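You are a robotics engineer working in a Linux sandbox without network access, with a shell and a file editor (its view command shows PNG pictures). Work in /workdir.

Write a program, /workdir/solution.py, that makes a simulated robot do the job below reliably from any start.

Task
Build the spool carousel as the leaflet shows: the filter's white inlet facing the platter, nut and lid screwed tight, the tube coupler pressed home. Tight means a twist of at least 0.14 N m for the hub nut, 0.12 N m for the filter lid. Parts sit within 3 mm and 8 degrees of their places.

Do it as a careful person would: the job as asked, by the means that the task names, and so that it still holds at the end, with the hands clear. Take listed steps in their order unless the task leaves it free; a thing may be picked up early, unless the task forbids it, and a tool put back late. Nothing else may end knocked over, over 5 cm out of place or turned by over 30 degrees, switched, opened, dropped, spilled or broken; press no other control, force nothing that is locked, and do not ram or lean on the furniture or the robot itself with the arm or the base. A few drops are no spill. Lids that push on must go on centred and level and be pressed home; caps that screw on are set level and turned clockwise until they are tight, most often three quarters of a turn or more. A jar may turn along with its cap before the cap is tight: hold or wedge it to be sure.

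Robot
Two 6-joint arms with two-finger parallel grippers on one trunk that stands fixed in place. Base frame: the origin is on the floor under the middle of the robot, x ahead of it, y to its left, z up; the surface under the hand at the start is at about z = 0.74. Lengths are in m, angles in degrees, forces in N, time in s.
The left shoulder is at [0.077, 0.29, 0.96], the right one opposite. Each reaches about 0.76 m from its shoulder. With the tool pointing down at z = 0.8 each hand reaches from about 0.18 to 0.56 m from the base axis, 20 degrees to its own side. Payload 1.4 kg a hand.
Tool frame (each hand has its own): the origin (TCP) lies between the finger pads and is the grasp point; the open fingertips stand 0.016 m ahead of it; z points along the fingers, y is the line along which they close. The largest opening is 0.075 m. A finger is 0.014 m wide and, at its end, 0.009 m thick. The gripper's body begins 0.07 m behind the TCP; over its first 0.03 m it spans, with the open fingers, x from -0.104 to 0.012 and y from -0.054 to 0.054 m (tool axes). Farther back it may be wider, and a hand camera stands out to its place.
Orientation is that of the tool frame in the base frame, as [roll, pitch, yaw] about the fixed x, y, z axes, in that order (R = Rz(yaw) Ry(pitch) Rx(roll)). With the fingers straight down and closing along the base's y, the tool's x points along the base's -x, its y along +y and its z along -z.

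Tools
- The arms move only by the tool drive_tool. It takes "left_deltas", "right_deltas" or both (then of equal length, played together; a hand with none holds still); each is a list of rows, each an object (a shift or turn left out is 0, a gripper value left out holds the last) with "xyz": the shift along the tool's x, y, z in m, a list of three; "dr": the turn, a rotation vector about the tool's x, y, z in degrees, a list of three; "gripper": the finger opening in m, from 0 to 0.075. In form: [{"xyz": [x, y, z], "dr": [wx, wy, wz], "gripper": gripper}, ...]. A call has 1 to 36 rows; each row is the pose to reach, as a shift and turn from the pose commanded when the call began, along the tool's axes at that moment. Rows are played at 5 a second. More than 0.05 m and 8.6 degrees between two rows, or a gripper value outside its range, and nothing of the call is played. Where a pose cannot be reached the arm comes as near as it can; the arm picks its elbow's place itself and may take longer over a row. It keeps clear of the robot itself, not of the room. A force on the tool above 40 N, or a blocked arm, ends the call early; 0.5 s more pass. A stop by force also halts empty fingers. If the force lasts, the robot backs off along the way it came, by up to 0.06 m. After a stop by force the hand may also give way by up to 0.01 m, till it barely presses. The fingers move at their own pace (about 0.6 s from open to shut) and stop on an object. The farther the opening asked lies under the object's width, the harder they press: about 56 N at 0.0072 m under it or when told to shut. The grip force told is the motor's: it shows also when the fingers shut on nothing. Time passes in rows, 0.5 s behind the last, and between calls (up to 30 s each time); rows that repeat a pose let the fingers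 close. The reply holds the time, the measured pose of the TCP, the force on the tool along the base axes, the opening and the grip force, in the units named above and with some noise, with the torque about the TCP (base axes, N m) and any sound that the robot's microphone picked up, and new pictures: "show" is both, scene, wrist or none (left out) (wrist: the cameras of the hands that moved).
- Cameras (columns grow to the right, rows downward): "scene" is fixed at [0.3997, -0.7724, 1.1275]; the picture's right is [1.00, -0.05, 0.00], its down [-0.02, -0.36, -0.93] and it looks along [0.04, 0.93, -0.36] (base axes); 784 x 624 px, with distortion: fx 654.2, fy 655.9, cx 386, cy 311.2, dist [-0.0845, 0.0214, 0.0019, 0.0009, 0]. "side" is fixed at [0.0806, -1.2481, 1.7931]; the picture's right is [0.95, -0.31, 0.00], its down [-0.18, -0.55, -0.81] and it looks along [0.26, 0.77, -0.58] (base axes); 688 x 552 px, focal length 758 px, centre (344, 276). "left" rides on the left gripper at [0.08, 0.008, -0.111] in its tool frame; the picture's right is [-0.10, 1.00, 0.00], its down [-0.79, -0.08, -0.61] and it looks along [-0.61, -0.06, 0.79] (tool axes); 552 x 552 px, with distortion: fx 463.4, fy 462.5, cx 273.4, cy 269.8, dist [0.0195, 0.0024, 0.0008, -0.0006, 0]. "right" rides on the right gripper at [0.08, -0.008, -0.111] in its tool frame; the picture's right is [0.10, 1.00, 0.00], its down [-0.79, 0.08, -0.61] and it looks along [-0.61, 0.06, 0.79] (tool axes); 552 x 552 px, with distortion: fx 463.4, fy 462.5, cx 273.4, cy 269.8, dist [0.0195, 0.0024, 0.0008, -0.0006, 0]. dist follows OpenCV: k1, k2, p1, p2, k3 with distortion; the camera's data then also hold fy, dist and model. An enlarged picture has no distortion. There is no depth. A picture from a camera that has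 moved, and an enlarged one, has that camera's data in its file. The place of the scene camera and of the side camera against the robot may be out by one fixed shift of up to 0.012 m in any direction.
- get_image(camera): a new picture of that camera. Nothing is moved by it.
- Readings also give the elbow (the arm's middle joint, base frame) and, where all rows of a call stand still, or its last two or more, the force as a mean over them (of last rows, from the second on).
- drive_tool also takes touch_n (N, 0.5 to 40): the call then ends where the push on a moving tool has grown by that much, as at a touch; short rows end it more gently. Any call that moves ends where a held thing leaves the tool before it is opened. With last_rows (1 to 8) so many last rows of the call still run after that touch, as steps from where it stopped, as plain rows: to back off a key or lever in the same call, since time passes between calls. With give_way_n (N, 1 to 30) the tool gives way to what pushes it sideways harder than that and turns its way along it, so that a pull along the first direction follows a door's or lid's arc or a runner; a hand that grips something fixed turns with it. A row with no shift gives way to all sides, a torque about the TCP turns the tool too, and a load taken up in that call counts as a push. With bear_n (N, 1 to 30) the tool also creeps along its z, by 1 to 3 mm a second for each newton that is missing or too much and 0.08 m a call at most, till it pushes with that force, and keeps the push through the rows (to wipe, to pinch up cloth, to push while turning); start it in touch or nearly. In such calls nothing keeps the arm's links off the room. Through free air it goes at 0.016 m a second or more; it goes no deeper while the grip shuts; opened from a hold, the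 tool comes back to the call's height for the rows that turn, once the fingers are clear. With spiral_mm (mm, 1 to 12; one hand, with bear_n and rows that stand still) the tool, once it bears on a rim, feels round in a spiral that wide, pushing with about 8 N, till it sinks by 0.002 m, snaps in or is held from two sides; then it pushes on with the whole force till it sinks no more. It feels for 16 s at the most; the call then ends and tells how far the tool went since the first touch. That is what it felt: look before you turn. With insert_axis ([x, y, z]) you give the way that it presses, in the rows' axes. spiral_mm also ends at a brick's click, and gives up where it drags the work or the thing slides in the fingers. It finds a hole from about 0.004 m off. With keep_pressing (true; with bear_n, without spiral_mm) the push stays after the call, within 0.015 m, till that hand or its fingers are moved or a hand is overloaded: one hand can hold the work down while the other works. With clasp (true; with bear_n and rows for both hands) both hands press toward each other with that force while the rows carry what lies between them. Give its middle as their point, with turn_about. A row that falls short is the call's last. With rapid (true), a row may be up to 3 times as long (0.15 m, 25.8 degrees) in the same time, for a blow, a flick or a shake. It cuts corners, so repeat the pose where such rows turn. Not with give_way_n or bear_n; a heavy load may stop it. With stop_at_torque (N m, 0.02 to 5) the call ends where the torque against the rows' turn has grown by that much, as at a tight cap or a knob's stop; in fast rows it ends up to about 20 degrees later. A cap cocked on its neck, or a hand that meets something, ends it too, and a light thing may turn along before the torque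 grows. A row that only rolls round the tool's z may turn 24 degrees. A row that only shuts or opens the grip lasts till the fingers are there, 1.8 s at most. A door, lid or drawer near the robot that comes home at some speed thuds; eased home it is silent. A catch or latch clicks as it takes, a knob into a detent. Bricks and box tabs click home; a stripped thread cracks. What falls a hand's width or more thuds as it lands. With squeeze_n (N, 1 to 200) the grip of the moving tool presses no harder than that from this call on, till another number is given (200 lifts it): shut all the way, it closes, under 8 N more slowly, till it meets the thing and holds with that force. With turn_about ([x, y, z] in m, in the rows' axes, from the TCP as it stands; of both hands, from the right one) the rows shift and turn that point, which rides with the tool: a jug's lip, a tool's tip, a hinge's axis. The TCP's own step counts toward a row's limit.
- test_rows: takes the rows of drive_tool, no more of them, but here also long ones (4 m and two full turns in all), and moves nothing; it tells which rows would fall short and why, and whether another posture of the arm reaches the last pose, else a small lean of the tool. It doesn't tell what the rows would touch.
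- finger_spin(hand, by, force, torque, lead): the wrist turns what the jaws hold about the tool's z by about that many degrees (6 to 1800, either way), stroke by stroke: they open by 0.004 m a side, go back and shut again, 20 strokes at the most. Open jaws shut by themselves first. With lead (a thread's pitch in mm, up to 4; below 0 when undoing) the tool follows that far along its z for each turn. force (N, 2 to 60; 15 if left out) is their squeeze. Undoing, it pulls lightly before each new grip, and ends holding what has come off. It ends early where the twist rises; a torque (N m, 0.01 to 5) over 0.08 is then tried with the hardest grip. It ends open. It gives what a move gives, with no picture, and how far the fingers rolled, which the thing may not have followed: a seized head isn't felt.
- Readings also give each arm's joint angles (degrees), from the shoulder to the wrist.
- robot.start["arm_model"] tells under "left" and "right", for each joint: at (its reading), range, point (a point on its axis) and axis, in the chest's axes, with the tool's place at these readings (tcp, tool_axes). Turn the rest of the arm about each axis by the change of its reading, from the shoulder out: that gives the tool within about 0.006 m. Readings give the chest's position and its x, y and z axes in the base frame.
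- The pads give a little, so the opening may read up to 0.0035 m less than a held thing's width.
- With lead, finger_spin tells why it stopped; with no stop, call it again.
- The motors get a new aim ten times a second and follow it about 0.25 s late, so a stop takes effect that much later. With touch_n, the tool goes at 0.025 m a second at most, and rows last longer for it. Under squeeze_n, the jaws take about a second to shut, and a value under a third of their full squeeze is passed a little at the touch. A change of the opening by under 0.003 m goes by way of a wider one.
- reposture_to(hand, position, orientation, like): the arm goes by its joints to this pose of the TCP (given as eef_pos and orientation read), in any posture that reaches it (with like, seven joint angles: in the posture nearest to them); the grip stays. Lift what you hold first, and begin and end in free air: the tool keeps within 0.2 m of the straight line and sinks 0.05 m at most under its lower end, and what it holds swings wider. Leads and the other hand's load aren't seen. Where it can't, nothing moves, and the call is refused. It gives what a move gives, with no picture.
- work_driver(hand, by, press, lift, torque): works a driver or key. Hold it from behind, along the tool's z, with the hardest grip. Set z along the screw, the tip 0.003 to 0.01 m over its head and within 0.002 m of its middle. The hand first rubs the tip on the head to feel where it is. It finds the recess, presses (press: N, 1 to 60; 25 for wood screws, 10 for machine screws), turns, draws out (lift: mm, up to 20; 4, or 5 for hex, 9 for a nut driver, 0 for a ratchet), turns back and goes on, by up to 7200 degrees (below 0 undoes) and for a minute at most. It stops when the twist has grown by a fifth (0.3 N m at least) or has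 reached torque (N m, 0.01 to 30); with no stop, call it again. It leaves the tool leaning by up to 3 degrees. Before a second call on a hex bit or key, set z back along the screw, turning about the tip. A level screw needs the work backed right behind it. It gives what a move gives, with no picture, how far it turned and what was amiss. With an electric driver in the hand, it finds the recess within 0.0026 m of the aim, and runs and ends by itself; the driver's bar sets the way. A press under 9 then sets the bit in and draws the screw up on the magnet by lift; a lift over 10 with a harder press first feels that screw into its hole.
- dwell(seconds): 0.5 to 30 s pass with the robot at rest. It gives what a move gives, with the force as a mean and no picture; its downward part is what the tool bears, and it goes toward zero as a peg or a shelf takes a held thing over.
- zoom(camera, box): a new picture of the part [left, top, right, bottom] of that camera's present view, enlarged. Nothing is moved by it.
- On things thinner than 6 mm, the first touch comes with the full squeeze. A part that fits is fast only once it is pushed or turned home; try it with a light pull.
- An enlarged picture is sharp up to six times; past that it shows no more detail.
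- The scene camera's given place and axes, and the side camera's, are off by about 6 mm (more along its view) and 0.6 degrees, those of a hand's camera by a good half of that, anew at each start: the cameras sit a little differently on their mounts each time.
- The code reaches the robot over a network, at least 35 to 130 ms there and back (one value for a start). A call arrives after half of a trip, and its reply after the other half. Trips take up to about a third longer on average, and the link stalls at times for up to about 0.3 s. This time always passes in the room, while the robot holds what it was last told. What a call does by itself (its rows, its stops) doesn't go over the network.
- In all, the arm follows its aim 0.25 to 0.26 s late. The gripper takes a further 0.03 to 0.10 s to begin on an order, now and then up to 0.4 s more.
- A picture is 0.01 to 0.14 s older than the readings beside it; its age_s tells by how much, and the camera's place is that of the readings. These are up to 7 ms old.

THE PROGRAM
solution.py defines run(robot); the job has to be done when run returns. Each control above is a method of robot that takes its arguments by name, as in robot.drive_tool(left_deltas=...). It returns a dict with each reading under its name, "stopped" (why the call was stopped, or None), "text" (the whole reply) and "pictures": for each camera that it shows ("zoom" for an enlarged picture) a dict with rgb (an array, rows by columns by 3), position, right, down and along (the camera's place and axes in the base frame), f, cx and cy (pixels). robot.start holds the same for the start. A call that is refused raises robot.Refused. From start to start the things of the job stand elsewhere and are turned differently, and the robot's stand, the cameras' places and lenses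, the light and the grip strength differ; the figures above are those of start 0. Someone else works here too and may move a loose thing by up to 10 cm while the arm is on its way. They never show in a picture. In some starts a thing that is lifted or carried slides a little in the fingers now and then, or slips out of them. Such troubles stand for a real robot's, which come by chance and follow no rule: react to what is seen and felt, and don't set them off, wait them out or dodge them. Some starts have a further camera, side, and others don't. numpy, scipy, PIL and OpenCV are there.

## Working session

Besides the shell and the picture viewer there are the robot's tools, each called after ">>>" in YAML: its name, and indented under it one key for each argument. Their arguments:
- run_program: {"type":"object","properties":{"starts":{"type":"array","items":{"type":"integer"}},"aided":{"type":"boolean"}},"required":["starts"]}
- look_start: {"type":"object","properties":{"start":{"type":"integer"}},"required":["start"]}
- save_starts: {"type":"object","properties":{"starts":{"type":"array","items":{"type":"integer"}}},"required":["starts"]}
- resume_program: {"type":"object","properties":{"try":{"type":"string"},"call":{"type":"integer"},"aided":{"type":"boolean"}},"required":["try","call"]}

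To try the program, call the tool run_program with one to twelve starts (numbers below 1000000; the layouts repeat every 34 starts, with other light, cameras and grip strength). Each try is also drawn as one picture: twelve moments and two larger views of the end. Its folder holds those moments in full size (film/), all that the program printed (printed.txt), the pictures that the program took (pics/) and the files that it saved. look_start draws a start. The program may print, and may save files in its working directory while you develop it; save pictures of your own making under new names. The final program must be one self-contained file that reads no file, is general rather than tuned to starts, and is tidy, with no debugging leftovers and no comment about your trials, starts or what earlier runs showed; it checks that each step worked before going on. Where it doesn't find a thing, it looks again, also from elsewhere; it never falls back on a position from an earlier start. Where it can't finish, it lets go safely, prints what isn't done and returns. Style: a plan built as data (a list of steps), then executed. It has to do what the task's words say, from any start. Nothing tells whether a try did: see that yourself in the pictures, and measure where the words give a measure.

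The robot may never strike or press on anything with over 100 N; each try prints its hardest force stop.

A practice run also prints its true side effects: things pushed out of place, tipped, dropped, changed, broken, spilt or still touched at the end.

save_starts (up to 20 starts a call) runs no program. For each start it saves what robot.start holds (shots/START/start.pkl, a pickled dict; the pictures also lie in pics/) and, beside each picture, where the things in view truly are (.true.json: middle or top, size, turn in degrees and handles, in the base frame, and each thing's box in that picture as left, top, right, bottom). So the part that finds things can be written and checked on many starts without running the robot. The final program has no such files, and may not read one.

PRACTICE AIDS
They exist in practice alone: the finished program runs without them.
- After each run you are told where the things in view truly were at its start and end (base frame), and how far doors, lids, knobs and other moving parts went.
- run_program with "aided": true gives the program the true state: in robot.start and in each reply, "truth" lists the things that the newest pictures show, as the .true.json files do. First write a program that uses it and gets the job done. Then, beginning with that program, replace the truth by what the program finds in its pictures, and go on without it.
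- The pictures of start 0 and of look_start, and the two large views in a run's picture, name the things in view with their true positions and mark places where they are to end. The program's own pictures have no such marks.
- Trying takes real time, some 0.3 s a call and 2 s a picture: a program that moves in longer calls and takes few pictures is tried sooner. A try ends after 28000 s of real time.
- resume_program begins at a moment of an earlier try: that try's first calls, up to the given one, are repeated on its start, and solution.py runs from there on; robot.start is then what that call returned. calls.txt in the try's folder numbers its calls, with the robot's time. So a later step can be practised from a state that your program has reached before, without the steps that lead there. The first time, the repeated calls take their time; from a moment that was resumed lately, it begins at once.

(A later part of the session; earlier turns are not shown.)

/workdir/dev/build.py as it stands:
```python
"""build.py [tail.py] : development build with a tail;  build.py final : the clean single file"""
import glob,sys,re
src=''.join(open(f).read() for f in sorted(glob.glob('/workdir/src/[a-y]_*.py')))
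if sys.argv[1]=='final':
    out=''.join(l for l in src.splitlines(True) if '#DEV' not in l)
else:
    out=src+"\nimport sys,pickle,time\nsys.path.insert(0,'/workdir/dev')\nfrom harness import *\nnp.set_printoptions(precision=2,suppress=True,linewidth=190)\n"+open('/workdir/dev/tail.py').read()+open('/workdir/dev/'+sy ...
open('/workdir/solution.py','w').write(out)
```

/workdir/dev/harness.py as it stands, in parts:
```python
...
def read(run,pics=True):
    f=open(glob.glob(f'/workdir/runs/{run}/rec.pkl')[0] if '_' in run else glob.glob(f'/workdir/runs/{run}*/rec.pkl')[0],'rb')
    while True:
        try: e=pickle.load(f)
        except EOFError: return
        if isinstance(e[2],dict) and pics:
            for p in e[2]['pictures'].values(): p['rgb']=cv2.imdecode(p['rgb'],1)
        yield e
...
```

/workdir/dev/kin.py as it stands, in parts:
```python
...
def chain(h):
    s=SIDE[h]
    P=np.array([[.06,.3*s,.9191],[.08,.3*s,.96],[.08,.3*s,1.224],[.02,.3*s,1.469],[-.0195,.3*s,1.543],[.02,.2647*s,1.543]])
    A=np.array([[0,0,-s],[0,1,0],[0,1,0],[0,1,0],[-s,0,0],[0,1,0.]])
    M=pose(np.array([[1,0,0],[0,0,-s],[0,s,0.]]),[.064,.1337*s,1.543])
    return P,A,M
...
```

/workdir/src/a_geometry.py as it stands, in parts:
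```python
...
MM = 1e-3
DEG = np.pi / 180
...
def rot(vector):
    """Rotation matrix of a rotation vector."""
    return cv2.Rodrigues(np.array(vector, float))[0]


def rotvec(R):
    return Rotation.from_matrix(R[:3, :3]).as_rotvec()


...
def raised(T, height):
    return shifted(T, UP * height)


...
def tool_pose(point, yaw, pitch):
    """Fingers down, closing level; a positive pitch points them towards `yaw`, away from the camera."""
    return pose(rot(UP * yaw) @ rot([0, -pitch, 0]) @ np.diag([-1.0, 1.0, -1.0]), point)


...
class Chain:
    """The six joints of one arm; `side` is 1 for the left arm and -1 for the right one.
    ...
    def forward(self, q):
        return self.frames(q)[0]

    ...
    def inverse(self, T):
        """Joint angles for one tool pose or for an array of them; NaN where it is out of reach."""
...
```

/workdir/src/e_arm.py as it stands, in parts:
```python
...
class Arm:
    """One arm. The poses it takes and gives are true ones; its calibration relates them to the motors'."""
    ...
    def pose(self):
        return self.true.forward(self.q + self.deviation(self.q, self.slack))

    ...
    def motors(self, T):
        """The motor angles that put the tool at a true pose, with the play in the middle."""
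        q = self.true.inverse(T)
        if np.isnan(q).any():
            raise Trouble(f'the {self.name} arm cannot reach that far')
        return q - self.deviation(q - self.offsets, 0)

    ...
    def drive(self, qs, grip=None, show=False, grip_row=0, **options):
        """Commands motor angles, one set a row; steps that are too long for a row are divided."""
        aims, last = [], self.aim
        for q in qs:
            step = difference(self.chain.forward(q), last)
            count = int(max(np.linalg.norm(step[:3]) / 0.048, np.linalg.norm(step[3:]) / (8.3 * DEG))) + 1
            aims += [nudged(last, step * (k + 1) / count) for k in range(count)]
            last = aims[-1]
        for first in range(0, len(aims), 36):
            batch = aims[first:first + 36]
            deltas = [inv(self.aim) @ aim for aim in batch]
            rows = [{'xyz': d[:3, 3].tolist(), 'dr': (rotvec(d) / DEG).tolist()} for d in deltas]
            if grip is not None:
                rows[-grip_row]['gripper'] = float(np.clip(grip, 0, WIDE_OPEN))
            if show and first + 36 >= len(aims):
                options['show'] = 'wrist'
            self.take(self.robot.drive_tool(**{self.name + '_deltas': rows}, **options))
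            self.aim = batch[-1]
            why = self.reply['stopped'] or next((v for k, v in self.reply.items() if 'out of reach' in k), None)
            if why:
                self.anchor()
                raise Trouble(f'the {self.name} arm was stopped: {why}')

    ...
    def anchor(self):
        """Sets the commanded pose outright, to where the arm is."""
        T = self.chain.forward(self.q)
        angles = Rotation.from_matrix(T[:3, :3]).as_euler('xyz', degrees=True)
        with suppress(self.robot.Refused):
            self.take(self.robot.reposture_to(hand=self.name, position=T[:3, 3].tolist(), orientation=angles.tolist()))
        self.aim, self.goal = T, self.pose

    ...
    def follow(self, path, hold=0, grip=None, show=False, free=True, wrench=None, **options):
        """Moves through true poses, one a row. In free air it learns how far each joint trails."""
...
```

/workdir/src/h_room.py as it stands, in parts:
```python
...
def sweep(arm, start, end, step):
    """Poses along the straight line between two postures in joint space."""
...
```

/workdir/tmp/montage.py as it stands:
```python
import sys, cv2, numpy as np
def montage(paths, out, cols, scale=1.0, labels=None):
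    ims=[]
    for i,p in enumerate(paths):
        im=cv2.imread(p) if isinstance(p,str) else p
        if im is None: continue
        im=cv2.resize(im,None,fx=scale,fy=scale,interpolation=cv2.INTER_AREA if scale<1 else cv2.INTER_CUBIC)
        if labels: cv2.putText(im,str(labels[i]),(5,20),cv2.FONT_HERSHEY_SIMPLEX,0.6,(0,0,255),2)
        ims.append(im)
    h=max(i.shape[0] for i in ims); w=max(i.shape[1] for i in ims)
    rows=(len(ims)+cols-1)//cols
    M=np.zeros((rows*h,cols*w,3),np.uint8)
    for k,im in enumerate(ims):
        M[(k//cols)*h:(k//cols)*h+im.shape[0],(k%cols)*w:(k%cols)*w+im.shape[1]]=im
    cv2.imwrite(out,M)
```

```bash
cd /workdir && sed -n '3,5p;120,123p' runs/024_start3/calls.txt | cut -c1-400; cat > dev/an21.py <<'E'
from lib import *
C=Chain(1);out=[]
for i,(nm,kw,r) in enumerate(read('024_start3',False)):
    if nm=='drive_tool' and isinstance(r,dict):
        rows=kw['left_deltas']
        if len(rows)==1 and len(out) and out[-1][0]==1 and i%7: continue
        out.append((len(rows),i,np.array(r['left_eef_pos'])/MM,np.array(r['left_orientation']),np.array(rows[-1]['xyz'])/MM,np.array(rows[-1]['dr'])))
for o in out[48:80]: print(*o)
print(r['text'][:900])
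E
cd dev; python3 an21.py
```

```text
3 5.1 s drive_tool
4 6.9 s drive_tool
5 8.2 s drive_tool
120 201.4 s drive_tool
121 202.2 s drive_tool
122 203.1 s drive_tool
123 203.9 s drive_tool
3 50 [519.8 149.2 942.9] [-179.9   12.2  164.9] [ -5.74  -0.03 -29.45] [-0.  0. -0.]
5 51 [519.2 149.6 904.3] [-180.    10.1  164.9] [ 4.78  0.02 24.54] [ 0. -0. -0.]
21 52 [518.8 149.7 899.3] [-180.    10.1  164.9] [0.96 0.   4.91] [ 0. -0.  0.]
3 53 [519.5 149.6 937.7] [180.   11.4 164.9] [ -5.74  -0.03 -29.45] [-0.  0. -0.]
5 54 [519.6 149.5 904.6] [180.   10.1 164.9] [ 4.78  0.02 24.54] [-0.  0.  0.]
21 55 [519.2 149.5 900.1] [180.   10.2 164.9] [0.96 0.   4.91] [ 0. -0. -0.]
3 56 [518.4 150.1 937.4] [180.   11.4 164.9] [ -5.74  -0.03 -29.45] [-0.  0. -0.]
5 57 [519.3 149.5 906.2] [180.   10.4 164.9] [ 4.78  0.02 24.54] [ 0. -0.  0.]
21 58 [519.8 149.5 901.9] [180.   10.4 164.9] [0.96 0.   4.91] [ 0. -0.  0.]
3 59 [520.4 149.4 937.5] [-179.9   11.5  164.9] [ -5.74  -0.03 -29.45] [-0.  0. -0.]
5 60 [519.  149.9 904.9] [-180.    10.2  164.9] [ 4.78  0.02 24.54] [ 0. -0.  0.]
1 61 [518.9 149.9 904.9] [-180.    10.2  164.9] [0.05 0.   0.25] [ 0. -0. -0.]
1 63 [518.9 149.9 904.9] [-180.    10.2  164.9] [0.05 0.   0.25] [0. 0. 0.]
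1 70 [518.5 149.7 904. ] [-180.    10.1  164.9] [0.05 0.   0.25] [0. 0. 0.]
1 77 [519.8 149.4 903.5] [180.   10.5 164.9] [0.05 0.   0.25] [-0.  0.  0.]
3 81 [520.5 149.  941.8] [-179.9   11.8  164.9] [ -5.74  -0.03 -29.45] [-0.  0. -0.]
5 82 [519.6 149.7 907.7] [-180.    10.3  164.9] [ 4.78  0.02 24.54] [ 0. -0. -0.]
1 83 [519.5 149.6 907.5] [-180.    10.3  164.9] [0.05 0.   0.25] [ 0. -0.  0.]
1 84 [519.5 149.6 907.6] [-180.    10.3  164.9] [0.05 0.   0.25] [-0.  0. -0.]
1 91 [519.2 149.8 904.9] [180.   10.2 164.9] [0.05 0.   0.25] [ 0. -0.  0.]
1 98 [520.1 149.3 904.1] [180.   10.4 164.9] [0.05 0.   0.25] [ 0. -0.  0.]
3 103 [520.6 149.4 939.6] [180.   11.3 164.9] [ -5.74  -0.03 -29.45] [-0.  0. -0.]
5 104 [520.2 149.6 906.8] [180.   10.1 164.9] [ 4.78  0.02 24.54] [0. 0. 0.]
1 105 [520.1 149.6 906.8] [180.   10.1 164.9] [0.05 0.   0.25] [ 0. -0. -0.]
1 112 [520.1 149.2 904.8] [180.   10.2 164.9] [0.05 0.   0.25] [0. 0. 0.]
1 119 [520.8 149.3 905. ] [-180.    10.3  164.9] [0.05 0.   0.25] [-0.  0. -0.]
3 125 [523.3 149.1 937. ] [180.   11.2 165. ] [ -5.74  -0.03 -29.45] [-0.  0. -0.]
5 126 [520.7 149.2 906.7] [-180.     9.9  164.9] [ 4.78  0.02 24.54] [ 0. -0.  0.]
1 127 [520.9 149.1 907.4] [-180.    10.1  164.9] [0.05 0.   0.25] [ 0. -0. -0.]
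1 133 [521.3 149.3 906. ] [-180.    10.1  164.9] [0.05 0.   0.25] [-0.  0.  0.]
1 140 [521.2 149.1 904.8] [-180.    10.   164.9] [0.05 0.   0.25] [0. 0. 0.]
3 147 [533.5 145.3 938.8] [-179.9   13.6  164.9] [ -5.74  -0.03 -29.45] [-0.  0. -0.]
t: 316.7
left_eef_pos: [0.5381, 0.1431, 0.944]
left_orientation: [-179.8, 15.2, 164.9]
left_wrist_force: [-2.1, 0.4, 0.0]
left_torque: [0.01, -0.05, 0.04]
left_grip_width: 0.0751
left_gripper_force: 0.0
left_joint angles: [18.1, 60.8, 0.0, 19.9, 84.1, 90.6, 2.9]
left_elbow: [0.2945, 0.2236, 1.088]
right_eef_pos: [0.2895, -0.4169, 0.9608]
right_orientation: [-179.5, -0.5, 179.9]
right_wrist_force: [0.4, 0.2, 0.3]
right_torque: [-0.03, 0.01, 0.01]
right_grip_width: 0.075
right_gripper_force: 0.1
right_joint angles: [-22.8, 5.9, 0.0, 102.8, 71.5, 90.7, -22.7]
right_elbow: [0.1057, -0.3177, 1.2202]
chest position: [0.0, 0.0, 0.9599]
chest axes: [[1.0, 0.0, 0.0], [0.0, 1.0, 0.0], [0.0, 0.0, 1.0]]
```

```bash
cd /workdir && cat > dev/t7.py <<'E'
def run(robot):
    r=_R[0]=Rec(robot)
    a=Arm(r,'left',1);a.anchor()
    def d(xyz=(0,0,0),dr=(0,0,0)): return r.drive_tool(left_deltas=[{'xyz':list(xyz),'dr':list(dr)}])
    def probe():
        d(dr=(0,0,-5));d(dr=(0,0,5));d();return d()['left_joint angles'][-1]
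    print('start',probe(),probe())
    for step,n in((.04,50),(.06,30),(.014,100)):
        for _ in range(n): d(dr=(0,0,step))
        print(step,n,probe(),probe())
E
python3 dev/build.py t7.py
```

```text
(no output)
```

>>> run_program:
  starts: [3]

```text
start 3: the program ran to its end; ended at 179 s after 213 calls; force stops 0; side effects: none; picture: runs/025_start3/film.png
truly, at the start (base frame, m): carousel base middle [0.368, 0.1, 0.773], turned -87.0 degrees; ball cage middle [0.292, 0.416, 0.749], turned -137.0 degrees; steel ball middle [0.528, 0.087, 0.755], turned -41.0 degrees; steel ball middle [0.55, -0.024, 0.749], turned 157.0 degrees; steel ball middle [0.444, -0.17, 0.749], turned 165.0 degrees; steel ball middle [0.419, -0.04, 0.749], turned -122.0 degrees; steel ball middle [0.259, -0.107, 0.749], turned -74.0 degrees; steel ball middle [0.482, 0.075, 0.755], turned -147.0 degrees; spool platter middle [0.47, 0.466, 0.753], turned -9.0 degrees; ball bearing middle [0.55, 0.264, 0.759], turned -90.0 degrees; hub adapter middle [0.425, -0.108, 0.751], turned 90.0 degrees; brass washer middle [0.55, 0.209, 0.757], turned -90.0 degrees; filter post middle [0.55, 0.149, 0.786], turned -90.0 degrees; filter housing middle [0.319, -0.157, 0.759], turned 33.0 degrees; felt wiper middle [0.355, -0.094, 0.749], turned -8.0 degrees; hub nut middle [0.577, -0.109, 0.746], turned 1.0 degrees
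truly, at the end (base frame, m): carousel base middle [0.368, 0.1, 0.773], turned -87.0 degrees; ball cage middle [0.292, 0.416, 0.749], turned -137.0 degrees; steel ball middle [0.528, 0.087, 0.755], turned -41.0 degrees; steel ball middle [0.55, -0.024, 0.749], turned 157.0 degrees; steel ball middle [0.444, -0.17, 0.749], turned 165.0 degrees; steel ball middle [0.419, -0.04, 0.749], turned -122.0 degrees; steel ball middle [0.259, -0.107, 0.749], turned -74.0 degrees; steel ball middle [0.482, 0.075, 0.755], turned -147.0 degrees; spool platter middle [0.47, 0.466, 0.753], turned -9.0 degrees; ball bearing middle [0.55, 0.264, 0.759], turned -90.0 degrees; hub adapter middle [0.425, -0.108, 0.751], turned 90.0 degrees; brass washer middle [0.55, 0.209, 0.757], turned -90.0 degrees; filter post middle [0.55, 0.149, 0.786], turned -90.0 degrees; filter housing middle [0.319, -0.157, 0.759], turned 33.0 degrees; felt wiper middle [0.355, -0.094, 0.749], turned -8.0 degrees; hub nut middle [0.577, -0.109, 0.746], turned 1.0 degrees
start 7.8 7.7
0.04 50 5.9 5.9
0.06 30 4.5 4.4
0.014 100 3.6 3.3
```

```bash
cd /workdir && python3 - <<'E'
import re
p='src/e_arm.py';s=open(p).read()
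s=s.replace("""rows = [{'xyz': d[:3, 3].tolist(), 'dr': (rotvec(d) / DEG).tolist()} for d in deltas]""","""rows = [{'xyz': d[:3, 3].round(4).tolist(), 'dr': (rotvec(d) / DEG).round(2).tolist()} for d in deltas]""")
s=s.replace("""            self.aim = batch[-1]
""","""            self.aim = self.aim @ pose(rot(np.multiply(rows[-1]['dr'], DEG)), rows[-1]['xyz'])
""")
s=s.replace('''"""Commands motor angles, one set a row; steps that are too long for a row are divided."""''','''"""Commands motor angles, one set a row. Long steps are divided, and rows are rounded as the robot rounds them."""''')
open(p,'w').write(s)
E
cat > dev/t7.py <<'E'
def run(robot):
    r=_R[0]=Rec(robot)
    a=Arm(r,'left',1);a.anchor()
    for x in np.arange(.4,.7,.002):
        T=tool_pose([x,.15,.88],-15*DEG,10*DEG)
        if a.true.inverse(T)[2]<46*DEG: break
    a.follow(sweep(a,a.goal,T,.04),hold=2)
    q=a.motors(T);N=a.chain.forward(q)
    def rows(hs): return [a.chain.inverse(raised(N,h*MM)) for h in hs]
    def report(name,Q):
        Q=np.array(Q);P=np.array([a.chain.forward(q)[:3,3] for q in Q])-N[:3,3]
        print(name,'q mean',(Q.mean(0)-q)/DEG,'sd',Q.std(0)/DEG,'p',P.mean(0)/MM,'sd',P.std(0)/MM)
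    R={k:[] for k in 'ABCDEF'}
    for k in range(12):
        for name in 'ABCDEF':
            a.drive(rows([15,25,25]))
            if name=='A': a.drive(rows([20,13,7,2,0,0]))
            if name=='B': a.drive(rows([20,13,8,5,*np.arange(4.8,-.1,-.2),0]))
            if name=='C': a.drive(rows([20,13,8,5,5]));a.drive(rows([*np.arange(4.8,-.1,-.2),0]))
            if name=='D': a.drive(rows([20,12,5,5]));a.drive(rows([0,0]))
            if name=='E': a.drive(rows([20,12,0,0]))
            if name=='F':
                a.drive(rows([20,13,8,3,3]))
                for h in np.arange(2.8,-.1,-.2): a.drive(rows([h]))
            R[name].append(a.q.copy())
    for name in R: report(name,R[name])
E
python3 dev/build.py t7.py
```

```text
(no output)
```

>>> run_program:
  starts: [3]

```text
start 3: the program ran to its end; ended at 504 s after 350 calls; force stops 0; side effects: none; picture: runs/026_start3/film.png
truly, at the start (base frame, m): carousel base middle [0.368, 0.1, 0.773], turned -87.0 degrees; ball cage middle [0.292, 0.416, 0.749], turned -137.0 degrees; steel ball middle [0.528, 0.087, 0.755], turned -41.0 degrees; steel ball middle [0.55, -0.024, 0.749], turned 157.0 degrees; steel ball middle [0.444, -0.17, 0.749], turned 165.0 degrees; steel ball middle [0.419, -0.04, 0.749], turned -122.0 degrees; steel ball middle [0.259, -0.107, 0.749], turned -74.0 degrees; steel ball middle [0.482, 0.075, 0.755], turned -147.0 degrees; spool platter middle [0.47, 0.466, 0.753], turned -9.0 degrees; ball bearing middle [0.55, 0.264, 0.759], turned -90.0 degrees; hub adapter middle [0.425, -0.108, 0.751], turned 90.0 degrees; brass washer middle [0.55, 0.209, 0.757], turned -90.0 degrees; filter post middle [0.55, 0.149, 0.786], turned -90.0 degrees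; filter housing middle [0.319, -0.157, 0.759], turned 33.0 degrees; felt wiper middle [0.355, -0.094, 0.749], turned -8.0 degrees; hub nut middle [0.577, -0.109, 0.746], turned 1.0 degrees
truly, at the end (base frame, m): carousel base middle [0.368, 0.1, 0.773], turned -87.0 degrees; ball cage middle [0.292, 0.416, 0.749], turned -137.0 degrees; steel ball middle [0.528, 0.087, 0.755], turned -41.0 degrees; steel ball middle [0.55, -0.024, 0.749], turned 157.0 degrees; steel ball middle [0.444, -0.17, 0.749], turned 165.0 degrees; steel ball middle [0.419, -0.04, 0.749], turned -122.0 degrees; steel ball middle [0.259, -0.107, 0.749], turned -74.0 degrees; steel ball middle [0.482, 0.075, 0.755], turned -147.0 degrees; spool platter middle [0.47, 0.466, 0.753], turned -9.0 degrees; ball bearing middle [0.55, 0.264, 0.759], turned -90.0 degrees; hub adapter middle [0.425, -0.108, 0.751], turned 90.0 degrees; brass washer middle [0.55, 0.209, 0.757], turned -90.0 degrees; filter post middle [0.55, 0.149, 0.786], turned -90.0 degrees; filter housing middle [0.319, -0.157, 0.759], turned 33.0 degrees; felt wiper middle [0.355, -0.094, 0.749], turned -8.0 degrees; hub nut middle [0.577, -0.109, 0.746], turned 1.0 degrees
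A q mean [ 0.03  1.14 -0.92  0.76  0.08  0.03] sd [0.03 0.15 0.24 0.13 0.03 0.04] p [-1.11  0.34 -5.36] sd [0.48 0.22 1.29]
B q mean [ 0.04  1.06 -0.88  0.76  0.08  0.01] sd [0.03 0.09 0.24 0.15 0.04 0.03] p [-1.15  0.28 -4.82] sd [0.45 0.33 1.09]
C q mean [ 0.04  1.05 -0.92  0.79  0.08  0.03] sd [0.02 0.15 0.27 0.14 0.04 0.03] p [-1.12  0.24 -4.59] sd [0.62 0.31 1.24]
D q mean [ 0.04  1.2  -1.13  0.85  0.07  0.03] sd [0.05 0.1  0.32 0.18 0.04 0.02] p [-0.81  0.13 -4.91] sd [0.62 0.38 1.68]
E q mean [ 0.03  1.32 -0.98  0.81  0.1   0.02] sd [0.04 0.29 0.5  0.27 0.01 0.04] p [-1.3   0.44 -6.48] sd [0.56 0.48 1.62]
F q mean [ 0.02  1.02 -0.79  0.72  0.09  0.01] sd [0.03 0.15 0.31 0.17 0.04 0.03] p [-1.25  0.47 -4.92] sd [0.45 0.29 1.15]
```

```bash
cd /workdir && for s in 2 5; do awk '/STEP washer/{f=1} /STEP nut/{f=0} f' runs/023_start$s/log.txt | cut -c1-120 | grep -vE "base |close|measure"; done; grep -c MISS runs/023_start*/log.txt
```

```text
[282] STEP washer t 538.8
[282] washer left 2.94 at 562 81 769 yaw -131 pitch -10 
[284]   grasp 2.98 at 562 79 769 yaw -132 pitch -10
[287]   grasp 3.03 at 562 81 768 yaw -132 pitch -10
[291]   down [ 2.38 -1.08  2.08] q3 46
[292]   shut 18.8 22.8 [ 4.06 -2.42  6.81]
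[293]   put 0.15 at 377 40 846 yaw 12 pitch -10
[295]   held 0.94 51 (0.3 0.3 0.0 | 0.1 1.6 -0.0)
[298]   settled [ 0.06 -0.99 21.77]
[300]   held 0.96 49 (0.0 0.4 -0.5 | -0.2 -0.9 -0.2)
[300]   before [-0.22 -0.13 19.99] q3 75
[301]   sunk to 10: [-0.18  0.07 14.19] [-5.4  2.2  0.9] 
[301]   MISS
[304]   held 0.98 50 (0.2 -0.4 -0.5 | 0.0 0.0 -0.0)
[305]   settled [ 0.21 -0.8  22.26]
[307]   held 0.96 51 (0.3 -0.2 -0.6 | -0.0 0.1 -0.0)
[307]   before [ 0.75 -1.1  23.3 ] q3 71
[308]   sunk to 10: [-0.05  0.49 11.28] [ 0.3 -0.5  1.8] 
[309]   sunk to 6: [-0.06  0.11  5.74] [ 1.6 -0.4  1.8] 
[248] STEP washer t 480.4
[248] washer left 2.95 at 572 204 768 yaw 85 pitch -5 
[250]   grasp 2.77 at 573 201 769 yaw 84 pitch -5
[253]   grasp 2.75 at 572 202 768 yaw 84 pitch -5
[254]   down [-0.58 -0.37  0.02] q3 41
[255]   shut 18.8 26.4 [0.83 1.05 2.11]
[256]   put 0.36 at 378 80 843 yaw -37 pitch -5
[258]   held 0.93 49 (-0.4 -0.0 -0.8 | -0.1 3.7 0.1)
[262]   settled [ 0.18 -0.22 21.05]
[264]   held 0.83 49 (-0.1 -0.2 -0.6 | -0.1 2.2 -0.1)
[264]   before [-0.04 -0.45 21.16] q3 81
[265]   sunk to 10: [-1.26  0.64 14.96] [-3.7  2.3  2.8] 
[265]   MISS
[268]   held 0.78 49 (-0.1 0.4 -0.0 | -0.1 0.4 0.0)
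[269]   settled [-0.42  0.63 21.77]
[271]   held 0.98 49 (-0.2 -0.1 -0.2 | -0.5 -1.7 -0.4)
[271]   before [-0.6   0.44 22.62] q3 79
[272]   sunk to 10: [-0.95  1.02 15.77] [-4.4  3.7  1.6] 
[272]   MISS
[275]   held 0.94 49 (0.4 0.3 -0.2 | -0.1 -0.3 -0.0)
[276]   settled [ 0.41  0.35 21.15]
[278]   held 0.99 49 (0.3 0.1 -0.1 | 0.1 -0.1 -0.0)
[278]   before [ 0.2   0.1  22.17] q3 76
[279]   sunk to 10: [-0.34  0.42  9.44] [0.4 0.6 1.6] 
[280]   sunk to 6: [-0.19  0.52  4.65] [ 0.6 -1.   0.6] 
runs/023_start0/log.txt:0
runs/023_start1/log.txt:0
runs/023_start2/log.txt:1
runs/023_start3/log.txt:0
runs/023_start4/log.txt:0
runs/023_start5/log.txt:2
runs/023_start6/log.txt:0
runs/023_start7/log.txt:0
```

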